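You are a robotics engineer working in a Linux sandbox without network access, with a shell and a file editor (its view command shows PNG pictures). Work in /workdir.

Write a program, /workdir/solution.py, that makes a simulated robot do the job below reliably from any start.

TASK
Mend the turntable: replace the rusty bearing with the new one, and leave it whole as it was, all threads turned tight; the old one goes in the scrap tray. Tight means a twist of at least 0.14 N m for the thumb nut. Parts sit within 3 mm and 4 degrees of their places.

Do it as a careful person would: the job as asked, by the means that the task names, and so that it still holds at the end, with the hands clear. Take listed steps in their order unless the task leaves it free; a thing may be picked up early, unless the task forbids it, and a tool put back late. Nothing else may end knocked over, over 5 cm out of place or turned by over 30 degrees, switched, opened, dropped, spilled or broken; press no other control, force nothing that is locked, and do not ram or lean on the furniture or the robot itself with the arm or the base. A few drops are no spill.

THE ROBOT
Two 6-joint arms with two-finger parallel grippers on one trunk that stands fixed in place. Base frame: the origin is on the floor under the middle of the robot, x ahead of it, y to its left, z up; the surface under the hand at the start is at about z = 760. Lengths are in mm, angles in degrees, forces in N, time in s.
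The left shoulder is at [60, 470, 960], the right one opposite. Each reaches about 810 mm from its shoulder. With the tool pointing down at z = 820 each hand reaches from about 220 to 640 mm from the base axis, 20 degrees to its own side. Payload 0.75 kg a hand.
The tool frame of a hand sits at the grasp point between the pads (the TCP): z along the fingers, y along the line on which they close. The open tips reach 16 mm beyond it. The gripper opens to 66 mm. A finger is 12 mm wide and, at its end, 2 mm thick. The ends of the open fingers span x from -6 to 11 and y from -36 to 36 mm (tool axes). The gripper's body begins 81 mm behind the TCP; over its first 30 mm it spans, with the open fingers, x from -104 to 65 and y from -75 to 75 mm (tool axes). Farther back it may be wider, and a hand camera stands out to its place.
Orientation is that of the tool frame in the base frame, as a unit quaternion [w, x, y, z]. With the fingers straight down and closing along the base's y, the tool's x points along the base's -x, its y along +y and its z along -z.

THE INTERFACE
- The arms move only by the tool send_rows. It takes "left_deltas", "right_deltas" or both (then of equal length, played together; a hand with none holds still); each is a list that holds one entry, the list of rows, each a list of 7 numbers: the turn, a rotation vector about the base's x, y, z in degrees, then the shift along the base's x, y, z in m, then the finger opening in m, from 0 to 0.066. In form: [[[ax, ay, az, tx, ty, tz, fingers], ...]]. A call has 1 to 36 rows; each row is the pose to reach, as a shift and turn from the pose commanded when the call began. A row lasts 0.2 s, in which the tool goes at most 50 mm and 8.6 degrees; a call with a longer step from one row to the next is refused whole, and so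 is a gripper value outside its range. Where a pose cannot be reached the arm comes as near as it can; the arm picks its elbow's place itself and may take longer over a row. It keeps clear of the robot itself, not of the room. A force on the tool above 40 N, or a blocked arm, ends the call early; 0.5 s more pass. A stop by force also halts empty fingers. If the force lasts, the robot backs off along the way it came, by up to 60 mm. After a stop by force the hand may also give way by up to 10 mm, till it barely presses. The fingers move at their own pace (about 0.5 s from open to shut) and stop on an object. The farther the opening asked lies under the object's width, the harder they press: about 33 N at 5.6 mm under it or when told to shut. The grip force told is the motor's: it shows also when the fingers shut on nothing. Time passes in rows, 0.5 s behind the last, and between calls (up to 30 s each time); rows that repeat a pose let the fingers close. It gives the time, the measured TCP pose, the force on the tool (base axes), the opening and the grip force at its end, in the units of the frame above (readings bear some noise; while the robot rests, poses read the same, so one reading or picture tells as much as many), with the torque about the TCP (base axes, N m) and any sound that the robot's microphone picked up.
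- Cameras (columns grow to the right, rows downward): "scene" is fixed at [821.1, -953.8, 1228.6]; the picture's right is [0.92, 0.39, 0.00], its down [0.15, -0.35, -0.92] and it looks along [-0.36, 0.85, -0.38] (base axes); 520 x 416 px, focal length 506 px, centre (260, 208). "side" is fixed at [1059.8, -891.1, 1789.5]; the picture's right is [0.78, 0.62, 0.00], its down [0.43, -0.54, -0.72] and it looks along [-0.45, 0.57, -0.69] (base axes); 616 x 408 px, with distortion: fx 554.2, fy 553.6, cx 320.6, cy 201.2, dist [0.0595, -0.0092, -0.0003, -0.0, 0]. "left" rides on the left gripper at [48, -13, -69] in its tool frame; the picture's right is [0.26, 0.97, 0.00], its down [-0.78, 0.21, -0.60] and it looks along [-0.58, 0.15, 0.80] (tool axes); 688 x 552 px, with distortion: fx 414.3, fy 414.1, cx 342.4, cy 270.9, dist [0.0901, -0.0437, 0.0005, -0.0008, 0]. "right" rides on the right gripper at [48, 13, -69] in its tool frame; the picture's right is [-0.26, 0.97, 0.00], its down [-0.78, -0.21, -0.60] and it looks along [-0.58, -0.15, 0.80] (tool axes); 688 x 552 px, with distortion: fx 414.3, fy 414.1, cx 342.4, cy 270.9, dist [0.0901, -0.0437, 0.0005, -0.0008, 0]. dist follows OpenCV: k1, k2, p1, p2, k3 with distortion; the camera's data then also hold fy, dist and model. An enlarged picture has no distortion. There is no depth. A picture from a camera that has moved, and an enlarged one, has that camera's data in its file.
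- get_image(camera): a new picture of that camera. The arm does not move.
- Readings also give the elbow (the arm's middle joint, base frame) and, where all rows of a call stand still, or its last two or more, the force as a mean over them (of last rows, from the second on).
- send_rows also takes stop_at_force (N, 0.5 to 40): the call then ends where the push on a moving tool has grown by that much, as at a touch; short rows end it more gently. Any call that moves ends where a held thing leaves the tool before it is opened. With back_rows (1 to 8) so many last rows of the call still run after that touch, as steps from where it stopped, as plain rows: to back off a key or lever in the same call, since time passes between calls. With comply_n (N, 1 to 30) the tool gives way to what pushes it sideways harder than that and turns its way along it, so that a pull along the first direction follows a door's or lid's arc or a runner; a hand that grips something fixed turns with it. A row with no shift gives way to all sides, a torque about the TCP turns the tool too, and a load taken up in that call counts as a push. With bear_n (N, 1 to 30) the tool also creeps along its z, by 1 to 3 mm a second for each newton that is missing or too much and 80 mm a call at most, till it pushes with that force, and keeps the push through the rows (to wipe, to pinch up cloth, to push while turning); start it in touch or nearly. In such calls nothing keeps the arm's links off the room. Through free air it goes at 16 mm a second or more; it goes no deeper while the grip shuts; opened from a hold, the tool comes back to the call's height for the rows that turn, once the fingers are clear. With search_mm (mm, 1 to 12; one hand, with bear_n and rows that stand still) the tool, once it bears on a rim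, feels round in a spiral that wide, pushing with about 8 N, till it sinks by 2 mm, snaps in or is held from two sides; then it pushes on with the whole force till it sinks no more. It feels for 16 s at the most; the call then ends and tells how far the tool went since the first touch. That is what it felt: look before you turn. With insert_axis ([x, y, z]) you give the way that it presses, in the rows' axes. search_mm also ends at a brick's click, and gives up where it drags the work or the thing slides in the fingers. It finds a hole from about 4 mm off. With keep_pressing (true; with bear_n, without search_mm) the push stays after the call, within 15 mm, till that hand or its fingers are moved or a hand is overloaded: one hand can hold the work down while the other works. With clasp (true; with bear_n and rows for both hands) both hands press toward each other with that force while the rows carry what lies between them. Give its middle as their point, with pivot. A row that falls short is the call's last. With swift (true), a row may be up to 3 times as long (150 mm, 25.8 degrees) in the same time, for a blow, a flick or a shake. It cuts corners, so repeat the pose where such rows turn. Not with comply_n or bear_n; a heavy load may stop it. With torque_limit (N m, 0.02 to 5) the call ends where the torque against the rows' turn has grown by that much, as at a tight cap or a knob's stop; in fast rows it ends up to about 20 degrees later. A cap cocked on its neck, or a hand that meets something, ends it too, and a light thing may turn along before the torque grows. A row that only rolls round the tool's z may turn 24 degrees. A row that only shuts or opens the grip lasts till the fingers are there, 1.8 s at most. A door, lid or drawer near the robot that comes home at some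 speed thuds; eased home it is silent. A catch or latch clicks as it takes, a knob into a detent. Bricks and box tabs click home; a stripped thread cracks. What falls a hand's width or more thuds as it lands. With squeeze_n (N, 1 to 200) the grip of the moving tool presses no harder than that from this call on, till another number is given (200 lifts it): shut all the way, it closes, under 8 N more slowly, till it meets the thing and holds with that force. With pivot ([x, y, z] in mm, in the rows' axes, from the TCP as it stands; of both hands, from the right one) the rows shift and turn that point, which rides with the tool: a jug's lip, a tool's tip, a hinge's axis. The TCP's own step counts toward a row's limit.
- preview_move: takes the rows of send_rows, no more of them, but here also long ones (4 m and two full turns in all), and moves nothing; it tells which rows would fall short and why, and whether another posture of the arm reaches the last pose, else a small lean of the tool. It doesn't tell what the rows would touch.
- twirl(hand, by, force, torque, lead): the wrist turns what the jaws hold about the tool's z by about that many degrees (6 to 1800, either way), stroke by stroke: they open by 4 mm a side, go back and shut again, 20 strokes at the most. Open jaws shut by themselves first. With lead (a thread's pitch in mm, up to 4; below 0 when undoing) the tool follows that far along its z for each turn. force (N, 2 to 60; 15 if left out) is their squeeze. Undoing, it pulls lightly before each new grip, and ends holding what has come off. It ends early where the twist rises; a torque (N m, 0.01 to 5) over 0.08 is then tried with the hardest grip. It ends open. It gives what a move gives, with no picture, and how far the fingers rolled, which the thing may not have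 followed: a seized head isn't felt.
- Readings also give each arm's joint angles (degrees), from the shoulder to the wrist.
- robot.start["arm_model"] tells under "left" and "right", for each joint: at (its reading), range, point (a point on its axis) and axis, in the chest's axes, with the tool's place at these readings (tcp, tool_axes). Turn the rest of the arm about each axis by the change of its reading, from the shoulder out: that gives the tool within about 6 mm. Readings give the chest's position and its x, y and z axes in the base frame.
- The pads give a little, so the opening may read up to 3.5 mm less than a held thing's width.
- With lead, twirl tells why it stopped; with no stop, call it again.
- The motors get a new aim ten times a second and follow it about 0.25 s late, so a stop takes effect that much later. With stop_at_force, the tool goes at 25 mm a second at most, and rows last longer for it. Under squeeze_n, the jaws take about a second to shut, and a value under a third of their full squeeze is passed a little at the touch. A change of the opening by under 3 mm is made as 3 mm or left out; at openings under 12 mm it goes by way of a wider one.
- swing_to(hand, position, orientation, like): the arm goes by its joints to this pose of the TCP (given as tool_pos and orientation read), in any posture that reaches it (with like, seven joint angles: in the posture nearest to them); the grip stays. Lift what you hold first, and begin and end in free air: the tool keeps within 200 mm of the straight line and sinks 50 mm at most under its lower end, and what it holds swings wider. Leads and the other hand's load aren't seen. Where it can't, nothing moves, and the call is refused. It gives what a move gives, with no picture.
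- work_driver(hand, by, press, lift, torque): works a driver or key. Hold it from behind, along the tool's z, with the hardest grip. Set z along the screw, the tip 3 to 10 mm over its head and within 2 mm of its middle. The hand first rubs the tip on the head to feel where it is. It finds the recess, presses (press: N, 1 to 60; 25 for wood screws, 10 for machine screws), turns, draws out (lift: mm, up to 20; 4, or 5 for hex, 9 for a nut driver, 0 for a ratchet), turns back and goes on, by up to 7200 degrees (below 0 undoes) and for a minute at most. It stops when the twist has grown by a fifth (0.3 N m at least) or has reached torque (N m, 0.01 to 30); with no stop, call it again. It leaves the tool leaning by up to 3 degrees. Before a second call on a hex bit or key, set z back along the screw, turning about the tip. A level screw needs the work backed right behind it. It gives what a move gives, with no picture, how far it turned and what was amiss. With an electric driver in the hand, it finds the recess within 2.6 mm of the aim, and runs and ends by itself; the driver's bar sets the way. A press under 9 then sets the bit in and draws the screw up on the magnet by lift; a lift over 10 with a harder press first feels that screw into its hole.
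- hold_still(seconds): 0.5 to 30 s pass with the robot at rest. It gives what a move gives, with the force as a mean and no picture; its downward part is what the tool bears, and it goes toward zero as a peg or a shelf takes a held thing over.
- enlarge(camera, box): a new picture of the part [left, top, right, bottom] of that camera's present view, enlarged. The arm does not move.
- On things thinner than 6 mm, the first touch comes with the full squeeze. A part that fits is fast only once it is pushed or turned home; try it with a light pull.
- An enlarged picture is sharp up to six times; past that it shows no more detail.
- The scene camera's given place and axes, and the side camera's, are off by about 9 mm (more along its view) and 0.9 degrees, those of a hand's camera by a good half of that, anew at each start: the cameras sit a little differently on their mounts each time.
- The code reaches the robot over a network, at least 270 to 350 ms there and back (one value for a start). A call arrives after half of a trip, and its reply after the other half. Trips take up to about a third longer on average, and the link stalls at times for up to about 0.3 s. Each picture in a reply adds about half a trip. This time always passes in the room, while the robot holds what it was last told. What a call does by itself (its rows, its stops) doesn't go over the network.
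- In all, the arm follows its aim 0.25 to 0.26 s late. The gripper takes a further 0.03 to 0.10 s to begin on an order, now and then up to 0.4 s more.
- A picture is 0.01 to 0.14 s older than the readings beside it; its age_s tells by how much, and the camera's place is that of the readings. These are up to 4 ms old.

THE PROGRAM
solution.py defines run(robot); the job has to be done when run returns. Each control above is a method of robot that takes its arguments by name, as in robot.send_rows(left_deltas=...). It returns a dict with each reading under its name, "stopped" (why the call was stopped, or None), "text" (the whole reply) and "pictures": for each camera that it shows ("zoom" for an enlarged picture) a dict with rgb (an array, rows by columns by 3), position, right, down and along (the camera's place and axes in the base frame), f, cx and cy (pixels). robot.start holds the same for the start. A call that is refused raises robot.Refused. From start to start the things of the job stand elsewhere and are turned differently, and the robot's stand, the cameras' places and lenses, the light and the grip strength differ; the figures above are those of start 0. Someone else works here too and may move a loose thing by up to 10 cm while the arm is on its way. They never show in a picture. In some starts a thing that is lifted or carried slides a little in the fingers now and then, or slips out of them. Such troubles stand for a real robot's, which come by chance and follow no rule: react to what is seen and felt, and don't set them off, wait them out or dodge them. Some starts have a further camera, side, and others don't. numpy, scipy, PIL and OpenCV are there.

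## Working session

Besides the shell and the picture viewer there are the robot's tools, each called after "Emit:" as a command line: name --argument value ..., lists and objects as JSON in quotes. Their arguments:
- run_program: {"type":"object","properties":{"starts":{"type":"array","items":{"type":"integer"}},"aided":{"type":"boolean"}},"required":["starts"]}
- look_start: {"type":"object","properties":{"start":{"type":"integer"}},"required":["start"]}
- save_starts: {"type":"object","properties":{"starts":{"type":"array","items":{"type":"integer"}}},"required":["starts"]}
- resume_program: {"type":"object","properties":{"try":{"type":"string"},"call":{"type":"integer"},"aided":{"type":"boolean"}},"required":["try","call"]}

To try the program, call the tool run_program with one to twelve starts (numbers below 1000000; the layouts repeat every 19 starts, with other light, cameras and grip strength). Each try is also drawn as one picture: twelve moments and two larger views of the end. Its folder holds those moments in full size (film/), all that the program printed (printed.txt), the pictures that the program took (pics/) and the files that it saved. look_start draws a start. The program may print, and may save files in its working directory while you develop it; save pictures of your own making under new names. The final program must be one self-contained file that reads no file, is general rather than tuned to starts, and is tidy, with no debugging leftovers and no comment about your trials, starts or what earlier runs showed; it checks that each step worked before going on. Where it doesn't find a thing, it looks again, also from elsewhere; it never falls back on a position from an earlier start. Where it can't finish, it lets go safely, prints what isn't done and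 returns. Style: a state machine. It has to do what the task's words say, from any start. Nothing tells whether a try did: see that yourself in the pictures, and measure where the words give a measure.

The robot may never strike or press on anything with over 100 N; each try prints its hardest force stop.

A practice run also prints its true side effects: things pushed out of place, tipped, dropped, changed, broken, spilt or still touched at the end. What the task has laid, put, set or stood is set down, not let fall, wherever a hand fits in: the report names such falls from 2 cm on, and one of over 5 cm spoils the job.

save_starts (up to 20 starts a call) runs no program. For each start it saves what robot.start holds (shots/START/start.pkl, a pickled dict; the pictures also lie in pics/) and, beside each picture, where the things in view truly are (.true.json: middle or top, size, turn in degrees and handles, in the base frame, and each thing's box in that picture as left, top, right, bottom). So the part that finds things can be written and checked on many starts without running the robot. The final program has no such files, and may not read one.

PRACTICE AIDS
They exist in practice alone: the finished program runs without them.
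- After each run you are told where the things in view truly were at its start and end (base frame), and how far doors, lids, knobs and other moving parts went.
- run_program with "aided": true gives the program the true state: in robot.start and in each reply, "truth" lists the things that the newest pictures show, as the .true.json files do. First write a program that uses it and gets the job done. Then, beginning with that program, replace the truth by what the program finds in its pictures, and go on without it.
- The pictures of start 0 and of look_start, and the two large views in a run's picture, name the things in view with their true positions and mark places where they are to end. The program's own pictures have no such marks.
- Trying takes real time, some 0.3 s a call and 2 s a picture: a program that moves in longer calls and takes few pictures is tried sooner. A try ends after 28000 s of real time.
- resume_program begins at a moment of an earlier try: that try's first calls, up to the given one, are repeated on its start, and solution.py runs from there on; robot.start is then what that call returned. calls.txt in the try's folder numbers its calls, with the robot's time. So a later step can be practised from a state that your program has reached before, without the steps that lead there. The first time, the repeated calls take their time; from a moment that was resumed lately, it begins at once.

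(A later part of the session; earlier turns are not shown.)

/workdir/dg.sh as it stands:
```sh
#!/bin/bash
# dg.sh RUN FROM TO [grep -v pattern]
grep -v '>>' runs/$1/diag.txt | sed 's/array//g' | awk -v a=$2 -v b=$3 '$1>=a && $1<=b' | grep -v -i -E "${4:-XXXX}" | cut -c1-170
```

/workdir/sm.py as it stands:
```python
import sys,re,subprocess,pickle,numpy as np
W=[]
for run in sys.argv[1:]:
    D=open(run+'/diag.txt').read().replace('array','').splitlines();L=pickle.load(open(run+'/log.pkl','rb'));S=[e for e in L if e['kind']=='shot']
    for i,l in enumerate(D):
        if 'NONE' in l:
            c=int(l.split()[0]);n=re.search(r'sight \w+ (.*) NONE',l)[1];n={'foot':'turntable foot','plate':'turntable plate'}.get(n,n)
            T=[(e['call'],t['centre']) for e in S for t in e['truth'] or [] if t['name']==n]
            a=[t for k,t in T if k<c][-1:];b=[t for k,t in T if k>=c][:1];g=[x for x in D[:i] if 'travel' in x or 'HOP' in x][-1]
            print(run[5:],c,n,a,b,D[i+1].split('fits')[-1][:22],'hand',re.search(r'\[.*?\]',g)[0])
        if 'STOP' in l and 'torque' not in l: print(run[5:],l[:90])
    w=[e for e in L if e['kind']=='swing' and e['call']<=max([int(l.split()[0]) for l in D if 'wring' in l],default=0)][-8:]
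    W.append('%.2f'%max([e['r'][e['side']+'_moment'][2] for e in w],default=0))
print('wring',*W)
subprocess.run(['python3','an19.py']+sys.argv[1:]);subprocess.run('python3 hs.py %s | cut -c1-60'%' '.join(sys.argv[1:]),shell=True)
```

```bash
cd /workdir && cat devrun.py dj.py e14.py; cat tt.py pc.py; ./dg.sh 047_start102 120 230
```

```text
# ---- development harness
import pickle, traceback, time, base64, zlib
np.set_printoptions(suppress=True, precision=2, linewidth=200)
LOG = []; SNAPS = {}; STATE = {}; SNAPSHOT = None
def truth(r, name):
    for t in r.get('truth') or []:
        if t['name'] == name: return t
def tpos(r, name):
    t = truth(r, name); return np.array([*t['centre'][:2], t['foot_top_z'][1]])
def err(arm, pose):
    n = arm.pose; return np.r_[n.p - pose.p, turn_vector(n.R @ pose.R.T)]
def plain(o, memo):
    if isinstance(o, Counted): return ('$robot',)
    if isinstance(o, View): return None
    if isinstance(o, Enum): return ('$enum', o.name)
    if isinstance(o, Thing): return ('$global', [k for k, v in globals().items() if v is o][0])
    if isinstance(o, dict): return ('$dict', [(plain(k, memo), plain(v, memo)) for k, v in o.items() if k not in ('pictures',)])
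    if isinstance(o, tuple) and hasattr(o, '_fields'): return ('$named', type(o).__name__, [plain(v, memo) for v in o])
    if isinstance(o, (list, tuple, set)): return ('$seq', type(o).__name__, [plain(v, memo) for v in o])
    if type(o).__name__ in globals() and hasattr(o, '__dict__'):
        if id(o) in memo: return ('$ref', id(o))
        memo[id(o)] = o
        return ('$obj', type(o).__name__, id(o), plain(o.__dict__, memo))
    if isinstance(o, np.ndarray): return o.copy()
    return None if callable(o) else o
def revive(o, robot, memo):
    if not isinstance(o, tuple): return o
    r = lambda v: revive(v, robot, memo)
    if o[0] == '$robot': return robot
    if o[0] == '$enum': return State[o[1]]
    if o[0] == '$global': return globals()[o[1]]
    if o[0] == '$dict': return {r(k): r(v) for k, v in o[1]}
    if o[0] == '$named': return globals()[o[1]](*map(r, o[2]))
    if o[0] == '$seq': return dict(list=list, tuple=tuple, set=set)[o[1]](map(r, o[2]))
    if o[0] == '$ref': return memo[o[1]]
    x = memo[o[2]] = object.__new__(globals()[o[1]]); x.__dict__.update(r(o[3])); return x
class Counted:
    def __init__(self, robot): self._r = robot; self.calls = 0; self.start = robot.start; self.Refused = robot.Refused; self.last = robot.start; self.t = 0
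    def __getattr__(self, name):
        f = getattr(self._r, name)
        def g(**k):
            self.calls += 1; r = f(**k); self.last = r; self.t = r.get('t', self.t)
            if name in ('get_image', 'enlarge'): self.shot = r; LOG.append(dict(kind='shot', call=self.calls, k=k, truth=r.get('truth')))
            return r
        return g
def snapshot(robot, tag=''):
    SNAPS[robot.calls] = plain(STATE, {}); print('[%d t%.0f] %s' % (robot.calls, robot.t, tag))
DIAG = []; ROBOT = []
def diag(*a): DIAG.append('%d ' % ROBOT[0].calls + ' '.join(str(x) for x in a))
def instrument(robot):
    ROBOT.append(robot)
    look, send = Arm.look, Arm.send
    def look2(self, *a, **k):
        v = look(self, *a, **k)
        LOG.append(dict(kind='pic', call=robot.calls, side=self.side, cam=(v.pose.p, v.pose.R), mount=(self.mount.p, self.mount.R), w=self.opening, q=self.q.copy(), offsets=self.offsets.copy(), n=len(LOG)))
        return v
    def send2(self, aims, grips=None, **o):
        q0 = self.q.copy(); a0 = self.aim.copy(); s = send(self, aims, grips, **o)
        LOG.append(dict(kind='rows', call=robot.calls, side=self.side, q0=q0, a0=a0, aims=np.array(aims), q=self.q.copy(), sag=self.sag.copy(), o=o, pose=(self.pose.p, self.pose.R), r={k: v for k, v in self.reply.items() if k != 'pictures'}))
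        if s: diag('STOP', s)
        for l in self.reply['text'].splitlines():
            if not l.startswith(('left', 'right', 'chest', 't:', 'stopped')): diag('   >>', l)
        return s
    swing = Arm.swing
    def swing2(self, aim):
        q0 = self.q.copy(); a0 = self.aim.copy(); s = swing(self, aim)
        LOG.append(dict(kind='swing', call=robot.calls, side=self.side, q0=q0, a0=a0, aims=np.array([aim]), q=self.q.copy(), sag=self.sag.copy(), load=self.load, pose=(self.pose.p, self.pose.R), r={k: v for k, v in self.reply.items() if k != 'pictures'}))
        for l in self.reply['text'].splitlines():
            if not l.startswith(('left', 'right', 'chest', 't:')): diag('   >>', l)
        return s
    Arm.look, Arm.send, Arm.swing = look2, send2, swing2
    LOG.append(dict(kind='start', r={k: v for k, v in robot.start.items() if k != 'pictures'}))
def print(*a):
    import builtins
    s = " ".join(map(str, a)).replace("Trouble while trying to ", "! ").replace(" slipped out of the fingers", " slipped"); diag("PRINT", s)
    if not s.endswith("slipped"): builtins.print(s)
def run(robot):
    robot = Counted(robot); instrument(robot)
    if SNAPSHOT:
        robot.calls, s = pickle.loads(zlib.decompress(base64.b64decode(SNAPSHOT))); STATE.update(revive(s, robot, {}))
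        J = STATE['J']; J.troubles = (Trouble, robot.Refused); J.__dict__.setdefault('twist', 0.0); J.site.__dict__.setdefault('fallen', set(J.site.missing))
        for h in J.hands: h.__dict__.setdefault('balance', np.ones(3))
    try: main(robot)
    except Exception: print("\n".join(traceback.format_exc().splitlines()[-4:])[-500:])
    open('diag.txt', 'w').write('\n'.join(DIAG) + '\n')
    pickle.dump(LOG, open('log.pkl', 'wb')); pickle.dump(SNAPS, open('snaps.pkl', 'wb'))
NAMES={'foot':'turntable foot','plate':'turntable plate'}
def true_of(part,r=None):
    t=truth(r or ROBOT[0].last,NAMES.get(part.name,part.name))
    return t and (np.array([*t['centre'][:2],t['foot_top_z'][1]]),t.get('tilt'))
def wrap(cls,name,after):
    f=getattr(cls,name)
    def g(self,*a,**k):
        r=f(self,*a,**k);after(self,r,*a,**k);return r
    setattr(cls,name,g)
def d_sight(self,r,part,*a,**k):
    t=true_of(part)
    diag('sight',self.side,part.name,'NONE' if r is None else '%s ax %s'%(r.p,np.degrees(r.axis[:2])),'d',t and r and r.p-t[0],'true',t)
def d_hold(self,r):
    t=true_of(self.held);P=self.pose*self.hold
    diag('hold',self.held.name,self.hold.p,'ax',np.degrees(self.hold.axis[:2]),'world ax',np.degrees(P.axis[:2]),'d',t and P.p-t[0],'true',t,'w',self.opening)
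def d_hop(self,r,pose,trim=False):
    diag('  hop' if trim else '  HOP',self.side,pose.p,'err',err(self,pose),'Fz',self.reply[self.side+'_contact_force'][2])
_refine=refine
def refine(view,part,*a,**k):
    s=_refine(view,part,*a,**k);REF.append((part.name[:3],float(round(s.match,2)),float(round(s.visible,2))));return s
REF=[]
def d_ref(self,r,*a,**k):
    if REF: diag('     fits',sorted(REF,key=lambda x:-x[1])[:3]);REF.clear()
wrap(Hand,'sight',d_sight);wrap(Hand,'check_hold',d_hold);wrap(Arm,'hop',d_hop)
for n in ('sight','check_hold','look_at'): wrap(Hand,n,d_ref)
wrap(Hand,'descend',lambda s,r,*a,**k:diag('descend left',r))
wrap(Hand,'wind_back',lambda s,r,*a,**k:diag('nut height %.2f'%r))
wrap(Hand,'travel',lambda s,r,goal:diag(' travel',s.side,goal.p,'yaw %.0f'%s.yaw_of(goal),'err',err(s,goal)))
wrap(Job,'pick_up',lambda s,r,part,plan:diag('took',part.name,plan.hand.side,'e%.0f lean %d yaw %d'%(plan.effort,plan.lean,plan.yaw),'to',plan.target,plan.end_yaw))
wrap(Hand,'wring',lambda s,r:diag('wring %.2f'%r))
def d_roll(s,r,to,*a,**k): diag('  roll',a,'J6 %.1f lead %.2f'%(s.q[5],s.aim[5]-s.q[5]),'M',s.moment,'Fz',s.reply[s.side+'_contact_force'][2],r)
wrap(Arm,'roll',d_roll)
def d_nut(s,r,*a):
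    t=[truth(ROBOT[0].shot,n) or {} for n in ('thumb nut','turntable foot')];diag('   foot',t[1].get('centre'),t[1].get('yaw'),'nut yaw',t[0].get('yaw'),'w',s.opening,'gf',s.grip_force)
wrap(Hand,'wind_back',d_nut)
wrap(Hand,'lifts_turntable',lambda s,r:diag('lifts',r));wrap(Hand,'lifts_turntable',d_ref)
def main(robot):
    J=STATE.get('J') or Job(robot);STATE['J']=J;marks=[];step=Job.step
    def step2(self):
        SNAPS[robot.calls]=plain(STATE,{});marks.append('%s@%d'%(J.state.name,robot.calls));diag('=====',J.state.name);step(self)
    Job.step=step2
    try: J.run()
    finally: diag(*marks)
# tt.py RUN NAME... : changes of the true places over the pictures
import sys,pickle,numpy as np
L=pickle.load(open('runs/'+sys.argv[1]+'/log.pkl','rb'))
for n in sys.argv[2:]:
    last=None;out=[]
    for e in L:
        if e['kind']=='shot':
            for t in e['truth'] or []:
                if n in t['name'] and 'painted' not in t['name']:
                    c=np.array(t['centre']+[t.get('tilt',0)])
                    if last is None or np.abs(c-last).max()>5: out.append('%d:%s'%(e['call'],','.join('%d'%x for x in c)));last=c
    print(n,*out)
# pc.py RUN CALL... -> montage of the pictures taken at these calls
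import sys,subprocess,pickle,glob,os
run='runs/'+sys.argv[1];L=pickle.load(open(run+'/log.pkl','rb'));S=[e for e in L if e['kind']=='shot']
F=sorted([f for f in glob.glob(run+'/pics/*.png')],key=lambda f:int(os.path.basename(f).split('_')[0]))[-len(S):]
M={e['call']:f for e,f in zip(S,F)};fs=[M[int(c)] for c in sys.argv[2:]]
subprocess.run(['python3','mont.py','tmp/m.png',str(min(len(fs),3)),'460']+fs)
120   roll () J6 -161.3 lead -0.70 M [-0.25 -0.13  0.02] Fz -1.6 None
121 sight left thumb nut [380.31  46.85 882.59] ax [0.76 0.17] d [8.31 7.85 0.59] true (([372.,  39., 882.]), 0)
121      fits [('thu', 0.83, 1.0), ('thu', 0.81, 1.0), ('thu', 0.8, 1.0)]
121 nut height 4.59
121    foot [372.0, 39.0, 824.0] -84.0 nut yaw 87.0 w 38.5 gf 0.1
122   hop left [380.31  46.85 889.09] err [ 0.01  0.11 -1.83 -0.1   0.15 -0.06] Fz -7.4
123   hop left [380.31  46.85 889.09] err [ 0.28 -0.51  2.09 -0.03 -0.05 -0.2 ] Fz -5.8
124   hop left [380.31  46.85 889.09] err [-0.55 -0.59  0.83 -0.03 -0.07 -0.28] Fz 1.7
125   hop left [380.31  46.85 889.09] err [-0.83  0.43  0.1   0.08  0.15 -0.18] Fz -3.2
126   hop left [380.31  46.85 889.09] err [-0.03 -0.85  2.75 -0.15 -0.02 -0.19] Fz -2.8
127   hop left [380.31  46.85 889.09] err [-0.61 -0.09 -0.26  0.02  0.11 -0.19] Fz 4.4
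129   HOP left [380.65  47.71 885.61] err [-0.1   0.12  0.27 -0.1   0.03  0.05] Fz 6.0
130   roll () J6 161.6 lead 0.40 M [-0.2  -0.11 -0.03] Fz 2.7 None
133   roll () J6 -161.2 lead -0.80 M [-0.29 -0.17  0.  ] Fz -2.6 None
134 sight left thumb nut [380.27  47.09 883.73] ax [ 0.59 -0.2 ] d [8.27 7.09 0.73] true (([372.,  40., 883.]), 0)
134      fits [('thu', 0.87, 1.0), ('thu', 0.87, 1.0), ('thu', 0.85, 1.0)]
134 nut height 5.73
134    foot [372.0, 40.0, 824.0] -83.0 nut yaw 34.0 w 38.0 gf 0.0
135   hop left [380.27  47.09 890.23] err [-0.36  0.3  -1.83  0.12  0.31  0.01] Fz -7.2
136   hop left [380.27  47.09 890.23] err [-0.88 -0.77  0.32 -0.01  0.07 -0.07] Fz -3.9
137   hop left [380.27  47.09 890.23] err [-1.38  1.64 -2.7   0.24  0.4   0.11] Fz 1.1
138   hop left [380.27  47.09 890.23] err [ 1.06 -0.91  2.72 -0.16 -0.28  0.08] Fz -3.9
139   hop left [380.27  47.09 890.23] err [-0.66 -0.55 -0.41 -0.18  0.08  0.13] Fz 1.7
140   hop left [380.27  47.09 890.23] err [ 0.28 -0.17  0.63 -0.08 -0.11  0.11] Fz -5.0
142   HOP left [381.28  47.33 888.56] err [ 0.43  0.13  1.75 -0.07 -0.07  0.04] Fz 8.0
143   roll () J6 161.1 lead 0.90 M [-0.25 -0.31 -0.04] Fz 0.3 None
146   roll () J6 -161.3 lead -0.70 M [-0.1   0.01  0.04] Fz -1.6 None
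147 sight left thumb nut [380.3   47.06 884.83] ax [0.59 0.03] d [8.3  7.06 0.83] true (([372.,  40., 884.]), 0)
147      fits [('thu', 0.86, 1.0), ('thu', 0.85, 1.0), ('thu', 0.85, 1.0)]
147 nut height 6.83
147    foot [372.0, 40.0, 824.0] -83.0 nut yaw -6.0 w 37.4 gf 0.0
148   hop left [380.3   47.06 891.33] err [ 0.84  0.47  1.07 -0.01 -0.05 -0.12] Fz -7.5
149   hop left [380.3   47.06 891.33] err [-0.41  0.1   0.15 -0.01  0.07 -0.09] Fz 1.4
151   HOP left [380.36  48.19 888.31] err [ 0.15 -0.1   2.14 -0.08 -0.06  0.  ] Fz 9.6
152   roll () J6 161.3 lead 0.70 M [ 0.25  0.11 -0.05] Fz 6.6 None
155   roll () J6 -161.4 lead -0.60 M [-0.2  -0.25  0.  ] Fz -4.3 None
156 sight left thumb nut [379.44  47.16 885.92] ax [0.76 0.53] d [7.44 7.16 0.92] true (([372.,  40., 885.]), 0)
156      fits [('thu', 0.88, 0.99), ('thu', 0.87, 0.99), ('thu', 0.87, 0.99)]
156 nut height 7.92
156    foot [372.0, 40.0, 824.0] -83.0 nut yaw -56.0 w 38.0 gf 0.0
157   hop left [379.44  47.16 892.42] err [-0.26  0.66 -1.54  0.02  0.1  -0.29] Fz -6.5
158   hop left [379.44  47.16 892.42] err [ 0.04 -0.4   1.38 -0.17  0.09  0.13] Fz -4.0
160   HOP left [380.77  47.35 891.75] err [-0.07  0.15  0.1   0.01 -0.11 -0.05] Fz 2.5
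161   roll () J6 161.2 lead 0.80 M [ 0.04 -0.08 -0.01] Fz 3.3 None
164   roll () J6 -161.3 lead -0.70 M [-0.24 -0.11  0.09] Fz -0.5 None
165 sight left thumb nut [379.73  47.48 885.71] ax [ 0.45 -0.23] d [7.73 7.48 0.71] true (([372.,  40., 885.]), 0)
165      fits [('thu', 0.86, 1.0), ('thu', 0.86, 1.0), ('thu', 0.85, 1.0)]
165 nut height 7.71
165    foot [372.0, 40.0, 824.0] -83.0 nut yaw -86.0 w 38.0 gf 0.1
167   HOP left [380.01  47.54 903.31] err [-0.05 -0.16 -1.14  0.11  0.09 -0.01] Fz -6.6
168   HOP left [380.01  47.54 915.06] err [-0.31  0.19 -0.67 -0.05 -0.03 -0.01] Fz -7.0
169 sight left thumb nut [379.61  46.94 885.48] ax [ 0.29 -0.07] d [7.61 6.94 0.48] true (([372.,  40., 885.]), 0)
169      fits [('thu', 0.82, 1.0), ('thu', 0.82, 1.0), ('thu', 0.81, 1.0)]
169 ===== NUT_OFF
170  travel left [379.61  46.94 981.98] yaw -45 err [-1.58 -1.73 -3.22  0.05  0.24 -0.14]
171 sight left thumb nut [382.    45.65 884.35] ax [ 0.08 -0.24] d [10.    5.65 -0.65] true (([372.,  40., 885.]), 0)
171      fits [('thu', 0.81, 1.0), ('thu', 0.81, 1.0), ('thu', 0.81, 1.0)]
172  travel left [382.    45.65 914.35] yaw -45 err [-1.31  0.45 -0.27  0.29  0.28 -0.17]
173 sight left thumb nut [381.79  46.63 886.04] ax [-0.53  1.18] d [9.79 6.63 1.04] true (([372.,  40., 885.]), 0)
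173      fits [('thu', 0.8, 1.0), ('thu', 0.79, 1.0), ('thu', 0.79, 1.0)]
174   hop left [381.79  46.63 906.04] err [-0.63  0.44  0.01  0.21  0.21 -0.27] Fz 0.2
175   hop left [381.79  46.63 906.04] err [-0.39 -0.27 -1.5  -0.11  0.09 -0.24] Fz 2.7
176   hop left [381.79  46.63 906.04] err [-0.04  0.31 -0.65  0.09 -0.01 -0.28] Fz -4.3
177   HOP left [381.79  46.63 897.29] err [ 0.09  0.66 -0.27  0.13 -0.1  -0.31] Fz 4.8
178   HOP left [381.79  46.63 892.54] err [-0.74  0.01 -0.5  -0.07  0.12 -0.15] Fz 5.1
180   HOP left [381.64  47.21 904.62] err [-0.07 -0.21 -2.12  0.12  0.1  -0.12] Fz -7.2
181 lifts False
181      fits [('pla', 0.86, 0.5), ('pla', 0.86, 0.5), ('pla', 0.72, 0.52)]
182   HOP left [381.91  46.49 906.42] err [ 0.34 -0.34  0.61 -0.04 -0.11 -0.02] Fz -7.0
183 hold thumb nut [-0.18  0.    5.81] ax [ 0.32 -0.27] world ax [-0.35  0.2 ] d [10.43  6.57  0.62] true (([372.,  39., 901.]), 0) w 26.5
183      fits [('thu', 0.85, 0.87), ('thu', 0.84, 0.87), ('thu', 0.84, 0.87)]
183 took thumb nut left e5 lean 0 yaw -45 to [310.02 314.58 782.  ] -45
184 STOP stopped in row 4 (left hand): the held thing left the tool; the commanded pose is now the measured one
184 PRINT ! take the thumb nut off: the thumb nut slipped
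184 ===== NUT_OFF
187   HOP left [363.06 114.   913.41] err [-0.22 -0.5  -0.39 -0.04  0.1   0.01] Fz -7.4
189  travel left [341.84 158.3  964.91] yaw -65 err [ 0.17 -1.18  0.06 -0.15  0.09  0.05]
191  travel left [356.54  85.98 938.12] yaw -52 err [-0.01  2.21 -0.94 -0.04  0.17 -0.25]
192      fits [('thu', 0.88, 1.0), ('thu', 0.34, 1.0), ('thu', 0.3, 1.0)]
192 PRINT ! take the thumb nut off: no hand gets at the thumb nut
192 ===== NUT_OFF
193 PRINT ! take the thumb nut off: no hand gets at the thumb nut
193 ===== NUT_OFF
194 PRINT ! take the thumb nut off: no hand gets at the thumb nut
194 ===== NUT_OFF
195 PRINT ! take the thumb nut off: no hand gets at the thumb nut
195 ===== NUT_OFF
196 PRINT ! take the thumb nut off: no hand gets at the thumb nut
196 ===== NUT_OFF
197 PRINT ! take the thumb nut off: no hand gets at the thumb nut
197 ===== NUT_OFF
198 PRINT ! take the thumb nut off: no hand gets at the thumb nut
201  travel left [ 150.  260. 1080.] yaw -45 err [ 1.93  0.59  0.86 -0.38 -0.14  0.02]
203 PRINT Not done: take the thumb nut off; take the plate off; put the rusty bearing in the scrap tray; fit the new bearing; put the plate back; put the thumb nut back; 
203 SURVEY@0 BAT_OFF@44 UNSCREW@73 NUT_OFF@169 NUT_OFF@184 NUT_OFF@192 NUT_OFF@193 NUT_OFF@194 NUT_OFF@195 NUT_OFF@196 NUT_OFF@197
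```

```bash
cd /workdir && python3 tt.py 047_start102 nut plate foot; python3 pc.py 047_start102 183 190 192; python3 sm.py runs/047_* | cut -c1-220; ls runs/047_start102; cat e19.py e20.py e21.py
```

```text
nut 7:372,39,872,0 147:372,40,878,0 181:372,40,891,0 190:351,76,862,180
plate 7:372,39,843,0
foot 7:372,39,824,0
BAT_OFF -0.0 1.0 2.8 -0.6 0.7 0.3 -1.7 1.0 1.0 -0.3 0.1 -1.5
NUT_OFF -0.2 -0.2 -0.5 -0.6 -0.3 -0.5 1.2 -0.7 -0.8 -0.5 -0.3
PLATE_OFF 0.5 0.4 -0.0 0.6 -0.3 -0.4 0.6 0.2 -0.0 0.0 -0.3
OLD_OFF -0.8 -2.2 -1.0/-1.0 -0.4/-0.6 -1.4/-0.6 -1.2 -0.1 0.2/-2.1 -1.1/0.4 -1.1/0.4 -0.5/1.1 -0.3 -0.4 5.2
NEW_ON 0.0 0.7/-0.2 0.3 0.7 0.3 0.4 0.4 0.8 -0.4/0.3 -0.3/0.2 -2.3
PLATE_ON -0.3 51.7/-0.8 -0.4 -0.1 -0.3 -0.4 -0.3 -0.1 -0.6 -0.1 -0.0
NUT_ON -0.5 -1.0 -0.4 -0.1 -0.8 -0.1 -0.8 -1.1 -0.5 -0.1 -0.1
BAT_ON -1.2 21.0/19.1/17.9/19.8/21.0/19.1/20.6/17.8 -0.7/5.7/2.7/2.9/3.2/5.9/5.7/4.9/1.5 -0.9 -0.6 13.6/3.3/-1.5 -1.2 25.4/27.2/29.1/29.1/-1.0 -0.9 -1.0 -1.1 -1.0
hold new 29 0.69@047_start101/321 0.70@047_start92/298 0.71@
hold pla 44 0.77@047_start92/206 0.78@047_start101/370 0.78@
hold rus 42 0.73@047_start101/286 0.78@047_start96/276 0.79@
hold thu 45 0.76@047_start93/187 0.78@047_start98/456 0.79@0
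hold woo 53 0.83@047_start93/546 0.83@047_start93/59 0.84@04
sight foo 22 0.77@047_start94/290 0.78@047_start93/317 0.80@
sight new 65 0.65@047_start101/351 0.66@047_start97/352 0.66
sight pla 90 0.77@047_start93/205 0.77@047_start93/408 0.77@
sight rus 69 0.60@047_start96/237 0.64@047_start92/226 0.65@
sight thu 349 0.65@047_start93/177 0.68@047_start93/78 0.71@
sight woo 76 0.81@047_start101/552 0.82@047_start103/50 0.83
047_start101 61 STOP stopped in row 4 (left hand): the held thing left the tool; the commanded pose is 
047_start101 262 rusty bearing [[324.0, 10.0, 776.0]] [[310.0, 104.0, 776.0]]  [('rus', 0.05, 1.0),  hand [330.57  13.9  813.  ]
047_start102 184 STOP stopped in row 4 (left hand): the held thing left the tool; the commanded pose is
047_start93 276 rusty bearing [[405.0, 1.0, 776.0]] [[409.0, -50.0, 776.0]]  [('rus', 0.05, 1.0),  hand [403.86   4.76 813.43]
047_start96 354 turntable plate [[300.0, 270.0, 792.0]] [[340.0, 226.0, 792.0]]  [('pla', 0.13, 0.82), hand [305.42 271.02 844.06]
wring 0.30 0.00 0.31 0.32 0.28 0.30 0.34 0.30 0.31 0.37 0.53 0.32
calls.txt
diag.txt
film
film.png
log.pkl
pics
printed.txt
snaps.pkl
solution.py
# whole job with injected drops
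import random
def main(robot):
    J=STATE.get('J') or Job(robot);STATE['J']=J;marks=[];step=Job.step;rng=random.Random(str(robot.start['left_tool_pos'])+'SEED');drops=[]
    def step2(self):
        SNAPS[robot.calls]=plain(STATE,{});marks.append('%s@%d'%(J.state.name,robot.calls));diag('=====',J.state.name);step(self)
    Job.step=step2
    send=Arm.send
    def send2(self,aims,grips=None,**o):
        part=self.held
        if part and grips is None and len(aims)>1 and not o and not SNAPSHOT and part not in drops and J.failures==0 and rng.random()<CHANCE[part.name[0]]*len(aims):
            drops.append(part);k=rng.randrange(len(aims));z=(self.chain(aims[k]+self.offsets)[0]*self.hold).p
            send(self,aims[:k+1]+[aims[min(k+1,len(aims)-1)]],[0]*k+[min(part.grip.width+7,66)]*2);self.set_grip(self.grip,1);self.set_grip(0)
            print('DROP',part.name,z.round(),'@%d'%robot.calls);diag('DROP',part.name,z);return 'dropped'
        return send(self,aims,grips,**o)
    Arm.send=send2
    try: J.run()
    finally: diag(*marks)
CHANCE=dict(w=.01,p=.012,t=.03,r=.02,n=.03)
# whole job; each part is let slip once right over its final place
def main(robot):
    J=STATE.get('J') or Job(robot);STATE['J']=J;marks=[];step=Job.step;drops=[]
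    def step2(self):
        SNAPS[robot.calls]=plain(STATE,{});marks.append('%s@%d'%(J.state.name,robot.calls));diag('=====',J.state.name);step(self)
    Job.step=step2
    def drop(self):
        part=self.held;drops.append(part);z=(self.pose*self.hold).p
        self.set_grip(min(part.grip.width+7,66),3);self.set_grip(0)
        print('DROP',part.name,z.round(),'@%d'%robot.calls);diag('DROP',part.name,z);self.watch(None)
    ch,de=Hand.check_hold,Hand.descend
    def ch2(self):
        ch(self)
        if self.held is OLD and OLD not in drops and self.site.in_tray(self.pose.p): drop(self)
    def de2(self,point,yaw,step=4.0):
        if self.held and self.held not in drops and J.state.name.endswith('_ON') and gap(point,self.site.seat(NUT))<5:
            if self.held is not NUT: de(self,at_height(point,self.level()-3),yaw)
            drop(self)
        return de(self,point,yaw,step)
    Hand.check_hold,Hand.descend=ch2,de2
    try: J.run()
    finally: diag(*marks)
# whole job; bat and plate are dropped once in each state, at a random row of the carry
import random
def main(robot):
    J=STATE.get('J') or Job(robot);STATE['J']=J;marks=[];step=Job.step;rng=random.Random(str(robot.start['left_tool_pos'])+'SEED');left={}
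    def step2(self):
        SNAPS[robot.calls]=plain(STATE,{});marks.append('%s@%d'%(J.state.name,robot.calls));diag('=====',J.state.name);step(self)
    Job.step=step2
    send=Arm.send
    def send2(self,aims,grips=None,**o):
        part=self.held
        if part in(BAT,PLATE) and grips is None and not o and not SNAPSHOT and J.failures==0:
            k=left.setdefault(J.state,rng.randrange(16));left[J.state]-=len(aims)
            if 0<=k<len(aims):
                z=(self.chain(aims[k]+self.offsets)[0]*self.hold).p
                send(self,aims[:k+1]+[aims[min(k+1,len(aims)-1)]],[0]*k+[min(part.grip.width+7,66)]*2);self.set_grip(self.grip,1);self.set_grip(0)
                print('DROP',part.name[:6],z.round(),'@%d'%robot.calls);diag('DROP',part.name,z);return 'dropped'
        return send(self,aims,grips,**o)
    Arm.send=send2
    try: J.run()
    finally: diag(*marks)
```

View /workdir/tmp/m.png

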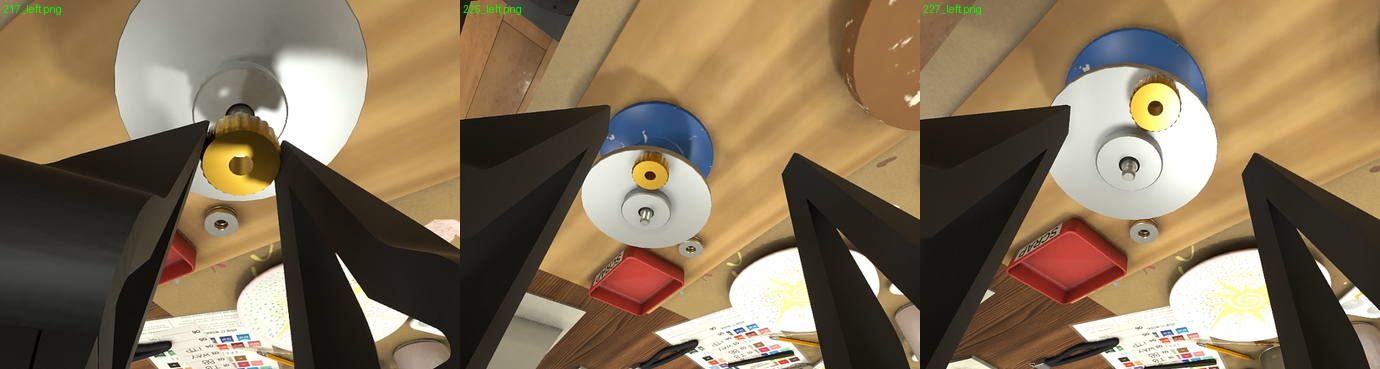

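```bash
cd /workdir && for r in runs/047_*; do echo -n "$r: "; grep -E "=====|descend" $r/diag.txt | awk '/=====/{s=$3} /descend/{ if (s=="BAT_ON"||s=="PLATE_ON") printf "%s@%s:%.1f ", substr(s,1,1), $1, $4}'; echo; done; tail -1 runs/047_start103/diag.txt
```

```text
runs/047_start101: P@391:-0.3 B@543:-1.2 
runs/047_start102: 
runs/047_start103: P@387:51.7 P@403:-0.8 B@560:21.0 B@563:19.1 B@566:17.9 B@568:19.8 B@575:21.0 B@578:19.1 B@580:20.6 B@583:17.8 B@597:-0.7 B@629:5.7 B@632:2.7 B@635:2.9 B@638:3.2 B@650:5.9 B@652:5.7 B@655:4.9 B@658:1.5 
runs/047_start104: P@371:-0.4 B@526:-0.9 
runs/047_start92: P@370:-0.1 B@529:-0.6 
runs/047_start93: P@403:-0.3 B@555:13.6 B@560:3.3 B@564:-1.5 
runs/047_start94: P@406:-0.4 B@573:-1.2 
runs/047_start95: P@371:-0.3 B@522:25.4 B@524:27.2 B@526:29.1 B@528:29.1 B@542:-1.0 
runs/047_start96: P@396:-0.1 B@549:-0.9 
runs/047_start97: P@394:-0.6 B@574:-1.0 
runs/047_start98: P@434:-0.1 B@586:-1.1 
runs/047_start99: P@337:-0.0 B@483:-1.0 
676 SURVEY@0 BAT_OFF@44 UNSCREW@76 NUT_OFF@171 PLATE_OFF@196 OLD_OFF@227 NEW_ON@287 PLATE_ON@364 NUT_ON@412 TIGHTEN@442 BAT_ON@537 BAT_ON@585 CHECK@667
```

```bash
cd /workdir && ./dg.sh 047_start103 537 667 'fits'
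```

```text
537 sight left thumb nut [442.67  78.48 878.05] ax [0.05 0.62] d [7.67 7.48 0.05] true (([435.,  71., 878.]), 0)
537 ===== BAT_ON
540  travel left [392.17  81.38 922.  ] yaw 90 err [-0.45 -0.8   0.34 -0.08  0.08 -0.28]
541 sight left thumb nut [442.01  76.96 877.44] ax [0.3  0.02] d [ 7.01  5.96 -0.56] true (([435.,  71., 878.]), 0)
543  travel left [406.19 274.98 916.72] yaw 90 err [ 1.49 -2.29 -0.41 -0.11 -0.02 -0.14]
544 sight left wooden bat [456.84 270.84 816.58] ax [-0.13  0.11] d [ 3.84  5.84 -0.42] true (([453., 265., 817.]), 0)
545  travel left [406.34 273.74 846.58] yaw 90 err [ 0.85 -0.32 -2.75 -0.06 -0.25 -0.05]
546 sight left wooden bat [456.98 271.74 816.2 ] ax [ 0.01 -0.09] d [ 3.98  6.74 -0.8 ] true (([453., 265., 817.]), 0)
547   hop left [406.48 274.64 836.2 ] err [ 0.31 -0.3   0.34  0.15  0.11  0.04] Fz 4.0
548   HOP left [406.48 274.64 828.7 ] err [ 0.52 -0.26  0.85  0.09 -0.01  0.05] Fz 5.1
549   HOP left [406.48 274.64 825.2 ] err [ 0.56  0.25  0.3   0.07 -0.01  0.13] Fz 4.4
551   HOP left [406.88 274.85 837.85] err [ 1.53 -0.8  -0.57 -0.19 -0.33 -0.1 ] Fz -12.4
552 hold wooden bat [  2.51 -49.45   8.82] ax [0.09 0.04] world ax [-0.22  0.19] d [ 4.51  6.59 -1.49] true (([454., 264., 831.]), 1) w 56.3
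552 took wooden bat left e10 lean 0 yaw 90 to [442.67  78.48 878.  ] 90
555  travel left [392.56  79.37 920.86] yaw 90 err [ 0.52 -2.16  4.62 -0.51 -0.4  -0.33]
556 hold wooden bat [  2.55 -49.38   8.77] ax [0.07 0.17] world ax [-0.45  0.61] d [ 7.03  6.27 -3.1 ] true (([436.,  67., 920.]), 1) w 56.3
557   hop left [392.65  79.41 912.91] err [ 0.75 -0.95  3.34 -0.48 -0.37 -0.36] Fz 1.6
558   hop left [392.65  79.41 912.91] err [-0.08  0.08 -0.26  0.05  0.08 -0.26] Fz -4.7
559   HOP left [392.65  79.41 908.58] err [ 0.95 -1.06  2.42 -0.31 -0.18 -0.23] Fz 2.8
560   HOP left [392.65  79.41 904.58] err [ 1.57 -1.56  3.09 -0.44 -0.31 -0.22] Fz 3.2
560 descend left 21.04515388297682
561   HOP left [392.65  79.41 910.96] err [ 0.8  -0.89 -0.29 -0.12 -0.02 -0.24] Fz -11.1
562   HOP left [392.65  79.41 906.69] err [ 1.   -1.31  1.19 -0.36 -0.27 -0.26] Fz -0.1
563   HOP left [392.65  79.41 902.69] err [ 0.88 -1.98  3.04 -0.57 -0.31 -0.25] Fz 3.7
563 descend left 19.11372924888576
564   HOP left [392.65  79.41 909.03] err [ 1.11 -0.68  0.41 -0.08 -0.16 -0.27] Fz -11.7
565   HOP left [392.65  79.41 905.58] err [ 1.61 -1.36  1.61 -0.3  -0.46 -0.33] Fz 0.6
566   HOP left [392.65  79.41 901.58] err [ 1.32 -1.27  2.76 -0.46 -0.48 -0.29] Fz 2.7
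566 descend left 17.86949890096946
567   HOP left [392.65  79.41 907.78] err [ 0.91 -0.88 -0.25 -0.19 -0.24 -0.2 ] Fz -7.6
568   HOP left [392.65  79.41 903.75] err [ 1.48 -1.24  2.53 -0.32 -0.48 -0.23] Fz 3.5
568 descend left 19.78978783743696
569   HOP left [392.65  79.41 909.7 ] err [ 0.41 -0.99 -0.33 -0.09 -0.03 -0.19] Fz -11.0
570   HOP left [393.05  78.42 918.89] err [ 0.54 -0.78 -1.62 -0.07  0.06  0.03] Fz -11.4
571 hold wooden bat [  2.58 -49.38   8.79] ax [0.02 0.16] world ax [0.02 0.27] d [ 7.7   5.65 -2.72] true (([436.,  68., 912.]), 1) w 56.3
572   hop left [392.65  79.44 912.92] err [ 1.31 -1.29  1.15 -0.3  -0.29 -0.19] Fz -1.4
573   hop left [392.65  79.44 912.92] err [ 0.17 -0.11 -0.52 -0.04 -0.07 -0.2 ] Fz 0.1
574   HOP left [392.65  79.44 908.46] err [ 0.79 -0.94  2.35 -0.34 -0.32 -0.21] Fz 3.2
575   HOP left [392.65  79.44 904.46] err [ 0.93 -1.28  3.3  -0.33 -0.19 -0.26] Fz 1.3
575 descend left 21.02142001386926
576   HOP left [392.65  79.44 910.94] err [ 0.54 -1.08  0.15 -0.08  0.03 -0.28] Fz -9.5
577   HOP left [392.65  79.44 907.07] err [ 0.63 -1.38  0.52 -0.31 -0.16 -0.29] Fz -0.1
578   HOP left [392.65  79.44 903.07] err [ 0.72 -1.52  2.73 -0.48 -0.19 -0.24] Fz 3.6
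578 descend left 19.064472241588987
579   HOP left [392.65  79.44 908.99] err [ 0.52 -0.34 -1.13 -0.06 -0.08 -0.29] Fz -11.0
580   HOP left [392.65  79.44 903.93] err [ 1.04 -1.48  3.32 -0.41 -0.26 -0.27] Fz 3.1
580 descend left 20.5768961573292
581   HOP left [392.65  79.44 910.5 ] err [ 0.27 -0.56 -0.64  0.01  0.11 -0.27] Fz -10.5
582   HOP left [392.65  79.44 905.76] err [ 0.93 -1.12  1.74 -0.3  -0.17 -0.26] Fz 0.0
583   HOP left [392.65  79.44 901.76] err [ 0.5  -1.25  2.77 -0.41 -0.25 -0.29] Fz 2.7
583 descend left 17.84621107161388
584   HOP left [392.65  79.44 907.77] err [-0.13 -0.83 -1.98 -0.23  0.03 -0.26] Fz -7.9
585   HOP left [392.52  78.61 918.94] err [ 0.14 -0.33 -1.06  0.05  0.05 -0.02] Fz -11.1
585 PRINT ! put the bat back: the wooden bat doesn't go onto the spindle
585 ===== BAT_ON
587   HOP left [392.91  77.93 928.36] err [ 0.09 -0.56 -1.43 -0.03  0.1   0.01] Fz -10.9
589  travel left [403.78 277.17 855.92] yaw 90 err [ 1.44 -0.26  0.93 -0.23 -0.42  0.07]
590 hold wooden bat [  2.6  -49.41   8.85] ax [0.05 0.13] world ax [-0.41  0.26] d [ 4.25  6.88 -2.33] true (([451., 266., 850.]), 1) w 56.3
591  travel left [403.74 277.19 837.96] yaw 90 err [ 2.18 -0.39  0.33 -0.24 -0.5   0.1 ]
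592   hop left [403.74 277.19 832.96] err [ 2.22 -0.1   2.02 -0.32 -0.33 -0.07] Fz 2.7
593   hop left [403.74 277.19 832.96] err [ 1.26 -1.15  1.38 -0.29 -0.42 -0.05] Fz 1.5
594   hop left [403.74 277.19 832.96] err [ 0.34 -0.46  0.61 -0.12 -0.13  0.06] Fz -0.7
595   HOP left [403.74 277.19 829.69] err [ 1.22 -0.85  1.37 -0.18 -0.24  0.07] Fz 3.1
596   HOP left [403.74 277.19 825.69] err [ 1.79 -1.33  1.65 -0.25 -0.35  0.06] Fz 2.9
597   HOP left [403.74 277.19 821.69] err [ 1.95 -1.15  3.18 -0.18 -0.39 -0.01] Fz 11.1
597 descend left -0.7463316346999136
600   HOP left [405.39 276.1  835.72] err [-0.21 -0.   -1.58  0.09  0.17 -0.01] Fz -8.4
601   HOP left [405.39 276.1  846.22] err [-0.23  0.24 -0.88  0.08  0.15  0.2 ] Fz -9.3
602 sight left wooden bat [455.9  271.88 816.53] ax [-0.03  0.06] d [ 4.9   5.88 -0.47] true (([451., 266., 817.]), 0)
604  travel left [391.51  79.86 922.  ] yaw 90 err [-1.68  2.65  1.05  0.25 -0.01  0.23]
605 sight left thumb nut [442.29  77.   876.81] ax [ 0.14 -1.06] d [ 7.29  6.   -1.19] true (([435.,  71., 878.]), 0)
607  travel left [405.4  274.78 915.53] yaw 90 err [ 0.56 -2.8   0.07  0.13  0.25 -0.22]
608 sight left wooden bat [455.7  271.38 816.6 ] ax [-0.15  0.21] d [ 4.7   5.38 -0.4 ] true (([451., 266., 817.]), 0)
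609  travel left [405.2  274.28 846.6 ] yaw 90 err [-0.56  0.59  3.73  0.14  0.08  0.25]
610 sight left wooden bat [455.5  271.91 816.32] ax [-0.1  -0.01] d [ 4.5   5.91 -0.68] true (([451., 266., 817.]), 0)
611   hop left [405.   274.81 836.32] err [-0.1   0.4   0.06  0.14  0.25 -0.09] Fz 4.6
612   HOP left [405.   274.81 828.82] err [ 0.25 -0.15  0.47  0.1   0.21 -0.22] Fz 5.1
613   HOP left [405.   274.81 825.32] err [-0.54  0.04 -0.36  0.13  0.22 -0.28] Fz 5.4
615   HOP left [404.37 275.08 837.58] err [ 0.36 -0.3  -1.05 -0.03  0.11  0.18] Fz -10.7
616 hold wooden bat [  2.35 -49.36   7.98] ax [-0.06  0.38] world ax [-0.06  0.1 ] d [ 4.1   6.28 -1.16] true (([451., 265., 830.]), 0) w 56.3
616 took wooden bat left e11 lean 0 yaw 90 to [442.01  76.96 878.  ] 90
619  travel left [393.    79.58 920.31] yaw 90 err [ 0.   -1.76  3.01 -0.3  -0.28 -0.03]
620 hold wooden bat [  2.38 -49.33   7.96] ax [-0.1   0.43] world ax [-0.34  0.34] d [ 6.78  5.91 -2.69] true (([436.,  68., 917.]), 1) w 56.3
621   hop left [393.04  79.61 912.33] err [ 0.98 -0.63  2.56 -0.4  -0.41  0.03] Fz 3.7
622   hop left [393.04  79.61 912.33] err [ 0.95 -0.31  1.74 -0.34 -0.33  0.07] Fz -0.7
623   hop left [393.04  79.61 912.33] err [-0.47 -0.66  0.5  -0.07 -0.23  0.06] Fz -5.6
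624   HOP left [393.04  79.61 909.03] err [ 0.54 -1.05  1.76 -0.25 -0.25  0.18] Fz 2.4
625   HOP left [393.04  79.61 905.03] err [ 0.98 -0.38  1.5  -0.29 -0.28  0.27] Fz 3.5
626   HOP left [393.04  79.61 901.03] err [ 0.73  0.12  1.24  0.03 -0.01  0.28] Fz 1.5
627   HOP left [393.04  79.61 897.03] err [ 0.87 -0.37  1.84 -0.09 -0.11  0.27] Fz 3.2
628   HOP left [393.04  79.61 893.03] err [ 1.02 -0.38  1.51 -0.02 -0.05  0.28] Fz 3.4
629   HOP left [393.04  79.61 889.03] err [ 0.91 -0.56  2.93 -0.05 -0.12  0.24] Fz 6.9
629 descend left 5.731342477819112
630   HOP left [393.04  79.61 895.06] err [-0.92  1.03 -2.38  0.52  0.39  0.31] Fz -11.1
631   HOP left [393.04  79.61 888.32] err [ 0.79 -0.35  2.33 -0.03 -0.21 -0.01] Fz 3.7
632   HOP left [393.04  79.61 884.32] err [ 0.66 -0.44  4.43 -0.23 -0.26  0.14] Fz 11.5
632 descend left 2.655530742884025
633   HOP left [393.04  79.61 891.99] err [ 0.25 -0.22 -0.33 -0.02 -0.08  0.22] Fz -9.9
634   HOP left [393.04  79.61 887.73] err [ 0.86 -0.92  2.17 -0.21 -0.35  0.17] Fz 3.9
635   HOP left [393.04  79.61 883.73] err [ 0.73 -0.83  5.29 -0.22 -0.25  0.32] Fz 10.8
635 descend left 2.911800840532237
636   HOP left [393.04  79.61 892.24] err [ 0.08 -0.26 -0.7   0.07  0.01  0.  ] Fz -9.8
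637   HOP left [393.04  79.61 887.53] err [ 0.49 -1.21  2.21 -0.28 -0.16  0.03] Fz 3.6
638   HOP left [393.04  79.61 883.53] err [ 0.62 -1.63  5.79 -0.36 -0.22  0.02] Fz 13.3
638 descend left 3.1951197136531846
639   HOP left [393.04  79.61 892.52] err [ 0.17  0.02 -1.88  0.    0.09  0.1 ] Fz -11.0
640   HOP left [393.21  79.64 904.53] err [ 0.3  -0.24 -2.44 -0.04  0.08  0.05] Fz -10.7
641   HOP left [393.21  79.64 918.41] err [-0.12  0.01 -2.42 -0.02  0.11  0.12] Fz -9.7
642 hold wooden bat [  3.2  -49.27   7.29] ax [5.69 0.72] world ax [-0.12 -5.75] d [  7.03   5.14 -10.93] true (([436.,  70., 920.]), 6) w 56.3
643   hop left [393.13  81.2  911.55] err [ 0.8  -0.79 -0.27  0.38 -0.15 -0.15] Fz -3.0
644   hop left [393.13  81.2  911.55] err [ 0.37 -0.28 -0.25  0.21 -0.04 -0.01] Fz -3.2
645   HOP left [393.13  81.2  907.32] err [ 0.52 -1.3   1.73 -0.35 -0.02  0.44] Fz -0.1
646   HOP left [393.13  81.2  903.32] err [ 0.48 -0.95  2.27 -0.4  -0.13  0.11] Fz 3.0
647   HOP left [393.13  81.2  899.32] err [ 0.63 -0.7   1.65 -0.35 -0.24  0.04] Fz 3.5
648   HOP left [393.13  81.2  895.32] err [ 0.04 -0.07 -1.06 -0.02  0.15  0.02] Fz -0.2
649   HOP left [393.13  81.2  891.32] err [ 0.56 -0.91  1.78 -0.16  0.03  0.03] Fz 3.2
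650   HOP left [393.13  81.2  887.32] err [ 0.79 -1.01  4.11 -0.23 -0.04  0.16] Fz 6.7
650 descend left 5.934454824458612
651   HOP left [393.13  81.2  894.49] err [ 0.49  0.   -2.04  0.15  0.07  0.05] Fz -11.5
652   HOP left [393.13  81.2  888.37] err [ 0.59 -0.85  2.81 -0.26 -0.08  0.07] Fz 3.0
652 descend left 5.716049775264196
653   HOP left [393.13  81.2  894.27] err [ 0.66  0.3  -1.42  0.15  0.05  0.07] Fz -11.1
654   HOP left [393.13  81.2  888.79] err [ 0.46 -1.    2.17 -0.21 -0.17  0.08] Fz 3.6
655   HOP left [393.13  81.2  884.79] err [ 0.36 -1.05  5.47 -0.26 -0.22  0.09] Fz 7.5
655 descend left 4.923041755164149
656   HOP left [393.13  81.2  893.47] err [ 0.18 -0.13 -1.19 -0.05  0.24  0.2 ] Fz -10.4
657   HOP left [393.13  81.2  888.09] err [ 0.46 -1.17  2.14 -0.3  -0.25  0.19] Fz 4.4
658   HOP left [393.13  81.2  884.09] err [ 0.24 -0.71  2.71 -0.3  -0.26  0.34] Fz 1.6
658 descend left 1.4866704835200153
661   HOP left [391.42  80.78 895.68] err [-0.82  0.95 -2.25  0.23  0.25 -0.11] Fz -6.8
662   HOP left [391.42  80.78 906.18] err [-1.12  0.71 -1.53 -0.02  0.21 -0.09] Fz -7.7
663 sight left wooden bat [442.32  75.59 877.91] ax [-0.1  -0.04] d [ 7.32  5.59 -0.09] true (([435.,  70., 878.]), 0)
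665  travel left [431.13  87.14 975.07] yaw -46 err [-0.43  0.48 -2.32  0.14  0.28  0.22]
667 sight left wooden bat [441.46  77.34 877.9 ] ax [-0.19  0.19] d [ 6.46  7.34 -0.1 ] true (([435.,  70., 878.]), 0)
667 ===== CHECK
```

```bash
cd /workdir && ./dg.sh 047_start95 500 545 'fits'
```

```text
500 sight left thumb nut [423.03  79.32 877.4 ] ax [-0.12 -1.16] d [ 4.03  3.32 -0.6 ] true (([419.,  76., 878.]), 0)
502  travel left [417.33 358.45 917.02] yaw 90 err [ 0.26  0.92  2.32 -0.16 -0.16 -0.42]
503 sight left wooden bat [469.34 354.71 817.55] ax [-0.47  0.04] d [2.34 2.71 0.55] true (([467., 352., 817.]), 0)
504  travel left [418.84 357.61 847.55] yaw 90 err [ 0.9   0.05  0.9   0.04 -0.16 -0.08]
505 sight left wooden bat [468.61 355.86 817.12] ax [-0.24 -0.04] d [1.61 3.86 0.12] true (([467., 352., 817.]), 0)
506   hop left [418.11 358.76 837.12] err [ 0.49 -0.79  1.18  0.03 -0.18 -0.09] Fz 4.8
507   hop left [418.11 358.76 837.12] err [ 0.49  0.5   0.15  0.05 -0.11 -0.1 ] Fz 4.3
508   hop left [418.11 358.76 837.12] err [-0.3   0.58 -0.33  0.12  0.15 -0.21] Fz -1.8
509   hop left [418.11 358.76 837.12] err [-0.2   0.44 -0.18  0.1   0.12 -0.42] Fz -1.1
510   HOP left [418.11 358.76 829.62] err [ 0.58  0.23  0.34  0.07 -0.   -0.12] Fz 4.6
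511   HOP left [418.11 358.76 826.12] err [ 0.66  0.15 -0.13  0.06 -0.04 -0.12] Fz 4.3
513   HOP left [418.55 359.01 838.64] err [ 1.15 -0.44 -0.04 -0.11 -0.36 -0.01] Fz -10.8
514 hold wooden bat [  2.88 -49.45   8.35] ax [-0.01  0.17] world ax [-0.54  0.06] d [ 1.02  4.22 -0.29] true (([468., 351., 832.]), 0) w 56.3
514 took wooden bat left e10 lean 0 yaw 90 to [423.22  78.39 878.  ] 90
517  travel left [373.61  82.3  920.5 ] yaw 90 err [ 1.44 -1.21  1.85 -0.38 -0.3   0.06]
518 hold wooden bat [  2.87 -49.47   8.36] ax [0.01 0.17] world ax [-0.35  0.42] d [ 3.74  4.13 -2.58] true (([420.,  74., 916.]), 1) w 56.3
519   hop left [373.6   82.29 912.51] err [ 1.16 -1.01  3.41 -0.41 -0.33  0.05] Fz 2.9
520   hop left [373.6   82.29 912.51] err [ 0.79 -0.31  0.84 -0.29 -0.24  0.07] Fz 2.8
521   hop left [373.6   82.29 912.51] err [ 0.49 -0.15  0.26 -0.07 -0.05 -0.04] Fz -2.5
522   HOP left [373.6   82.29 908.82] err [ 1.12 -0.89  2.77 -0.24 -0.34 -0.12] Fz 3.1
522 descend left 25.395465457614932
523   HOP left [373.6   82.29 914.9 ] err [ 0.65  0.03 -0.6   0.09 -0.19  0.05] Fz -11.1
524   HOP left [373.6   82.29 910.47] err [ 0.93 -0.84  2.95 -0.28 -0.37  0.07] Fz 3.2
524 descend left 27.239335386774428
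525   HOP left [373.6   82.29 916.75] err [ 0.33 -0.06 -0.39 -0.03 -0.17  0.07] Fz -11.2
526   HOP left [373.6   82.29 912.5 ] err [ 1.11 -0.46  2.68 -0.24 -0.46  0.15] Fz 3.0
526 descend left 29.086650387240297
527   HOP left [373.6   82.29 918.59] err [-0.75 -0.68 -1.83 -0.13  0.13  0.22] Fz -8.9
528   HOP left [373.6   82.29 912.66] err [ 0.5  -1.18  2.79 -0.3  -0.14  0.23] Fz 2.4
528 descend left 29.07990630357415
529   HOP left [373.6   82.29 918.59] err [ 0.14 -0.11 -0.23  0.01 -0.02  0.21] Fz -10.1
530   HOP left [373.74  82.19 918.49] err [ 0.56 -0.73  0.47 -0.18 -0.14 -0.  ] Fz -4.8
531 hold wooden bat [  2.88 -49.49   8.39] ax [0.   0.11] world ax [-0.15  0.23] d [ 3.88  3.63 -2.15] true (([419.,  75., 913.]), 1) w 56.3
532   hop left [373.56  82.31 912.49] err [ 0.99 -0.73  2.78 -0.32 -0.35  0.18] Fz 2.3
533   hop left [373.56  82.31 912.49] err [ 0.81 -0.31  1.36 -0.27 -0.31  0.19] Fz 2.9
534   hop left [373.56  82.31 912.49] err [ 0.39  0.04  0.71  0.09 -0.02  0.18] Fz -4.9
535   HOP left [373.56  82.31 909.21] err [ 1.53 -0.66  1.92 -0.24 -0.41  0.27] Fz 2.3
536   HOP left [373.56  82.31 905.21] err [ 1.02 -0.88  1.97 -0.33 -0.35  0.28] Fz 3.6
537   HOP left [373.56  82.31 901.21] err [ 0.96 -0.68  1.97 -0.34 -0.37  0.28] Fz 2.4
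538   HOP left [373.56  82.31 897.21] err [ 0.87 -1.15  1.54 -0.39 -0.38  0.25] Fz 3.0
539   HOP left [373.56  82.31 893.21] err [ 1.15 -0.97  1.61 -0.33 -0.35  0.28] Fz 3.0
540   HOP left [373.56  82.31 889.21] err [ 0.98 -0.82  2.37 -0.36 -0.38  0.28] Fz 5.4
541   HOP left [373.56  82.31 885.21] err [ 1.14 -0.84  2.03 -0.33 -0.36  0.29] Fz 2.7
542   HOP left [373.56  82.31 881.21] err [ 0.54 -0.36  4.05 -0.23 -0.27  0.07] Fz 5.3
542 descend left -0.9825034860675714
545   HOP left [373.13  81.89 895.99] err [-0.4   0.39 -0.87  0.1   0.08 -0.  ] Fz -6.7
```

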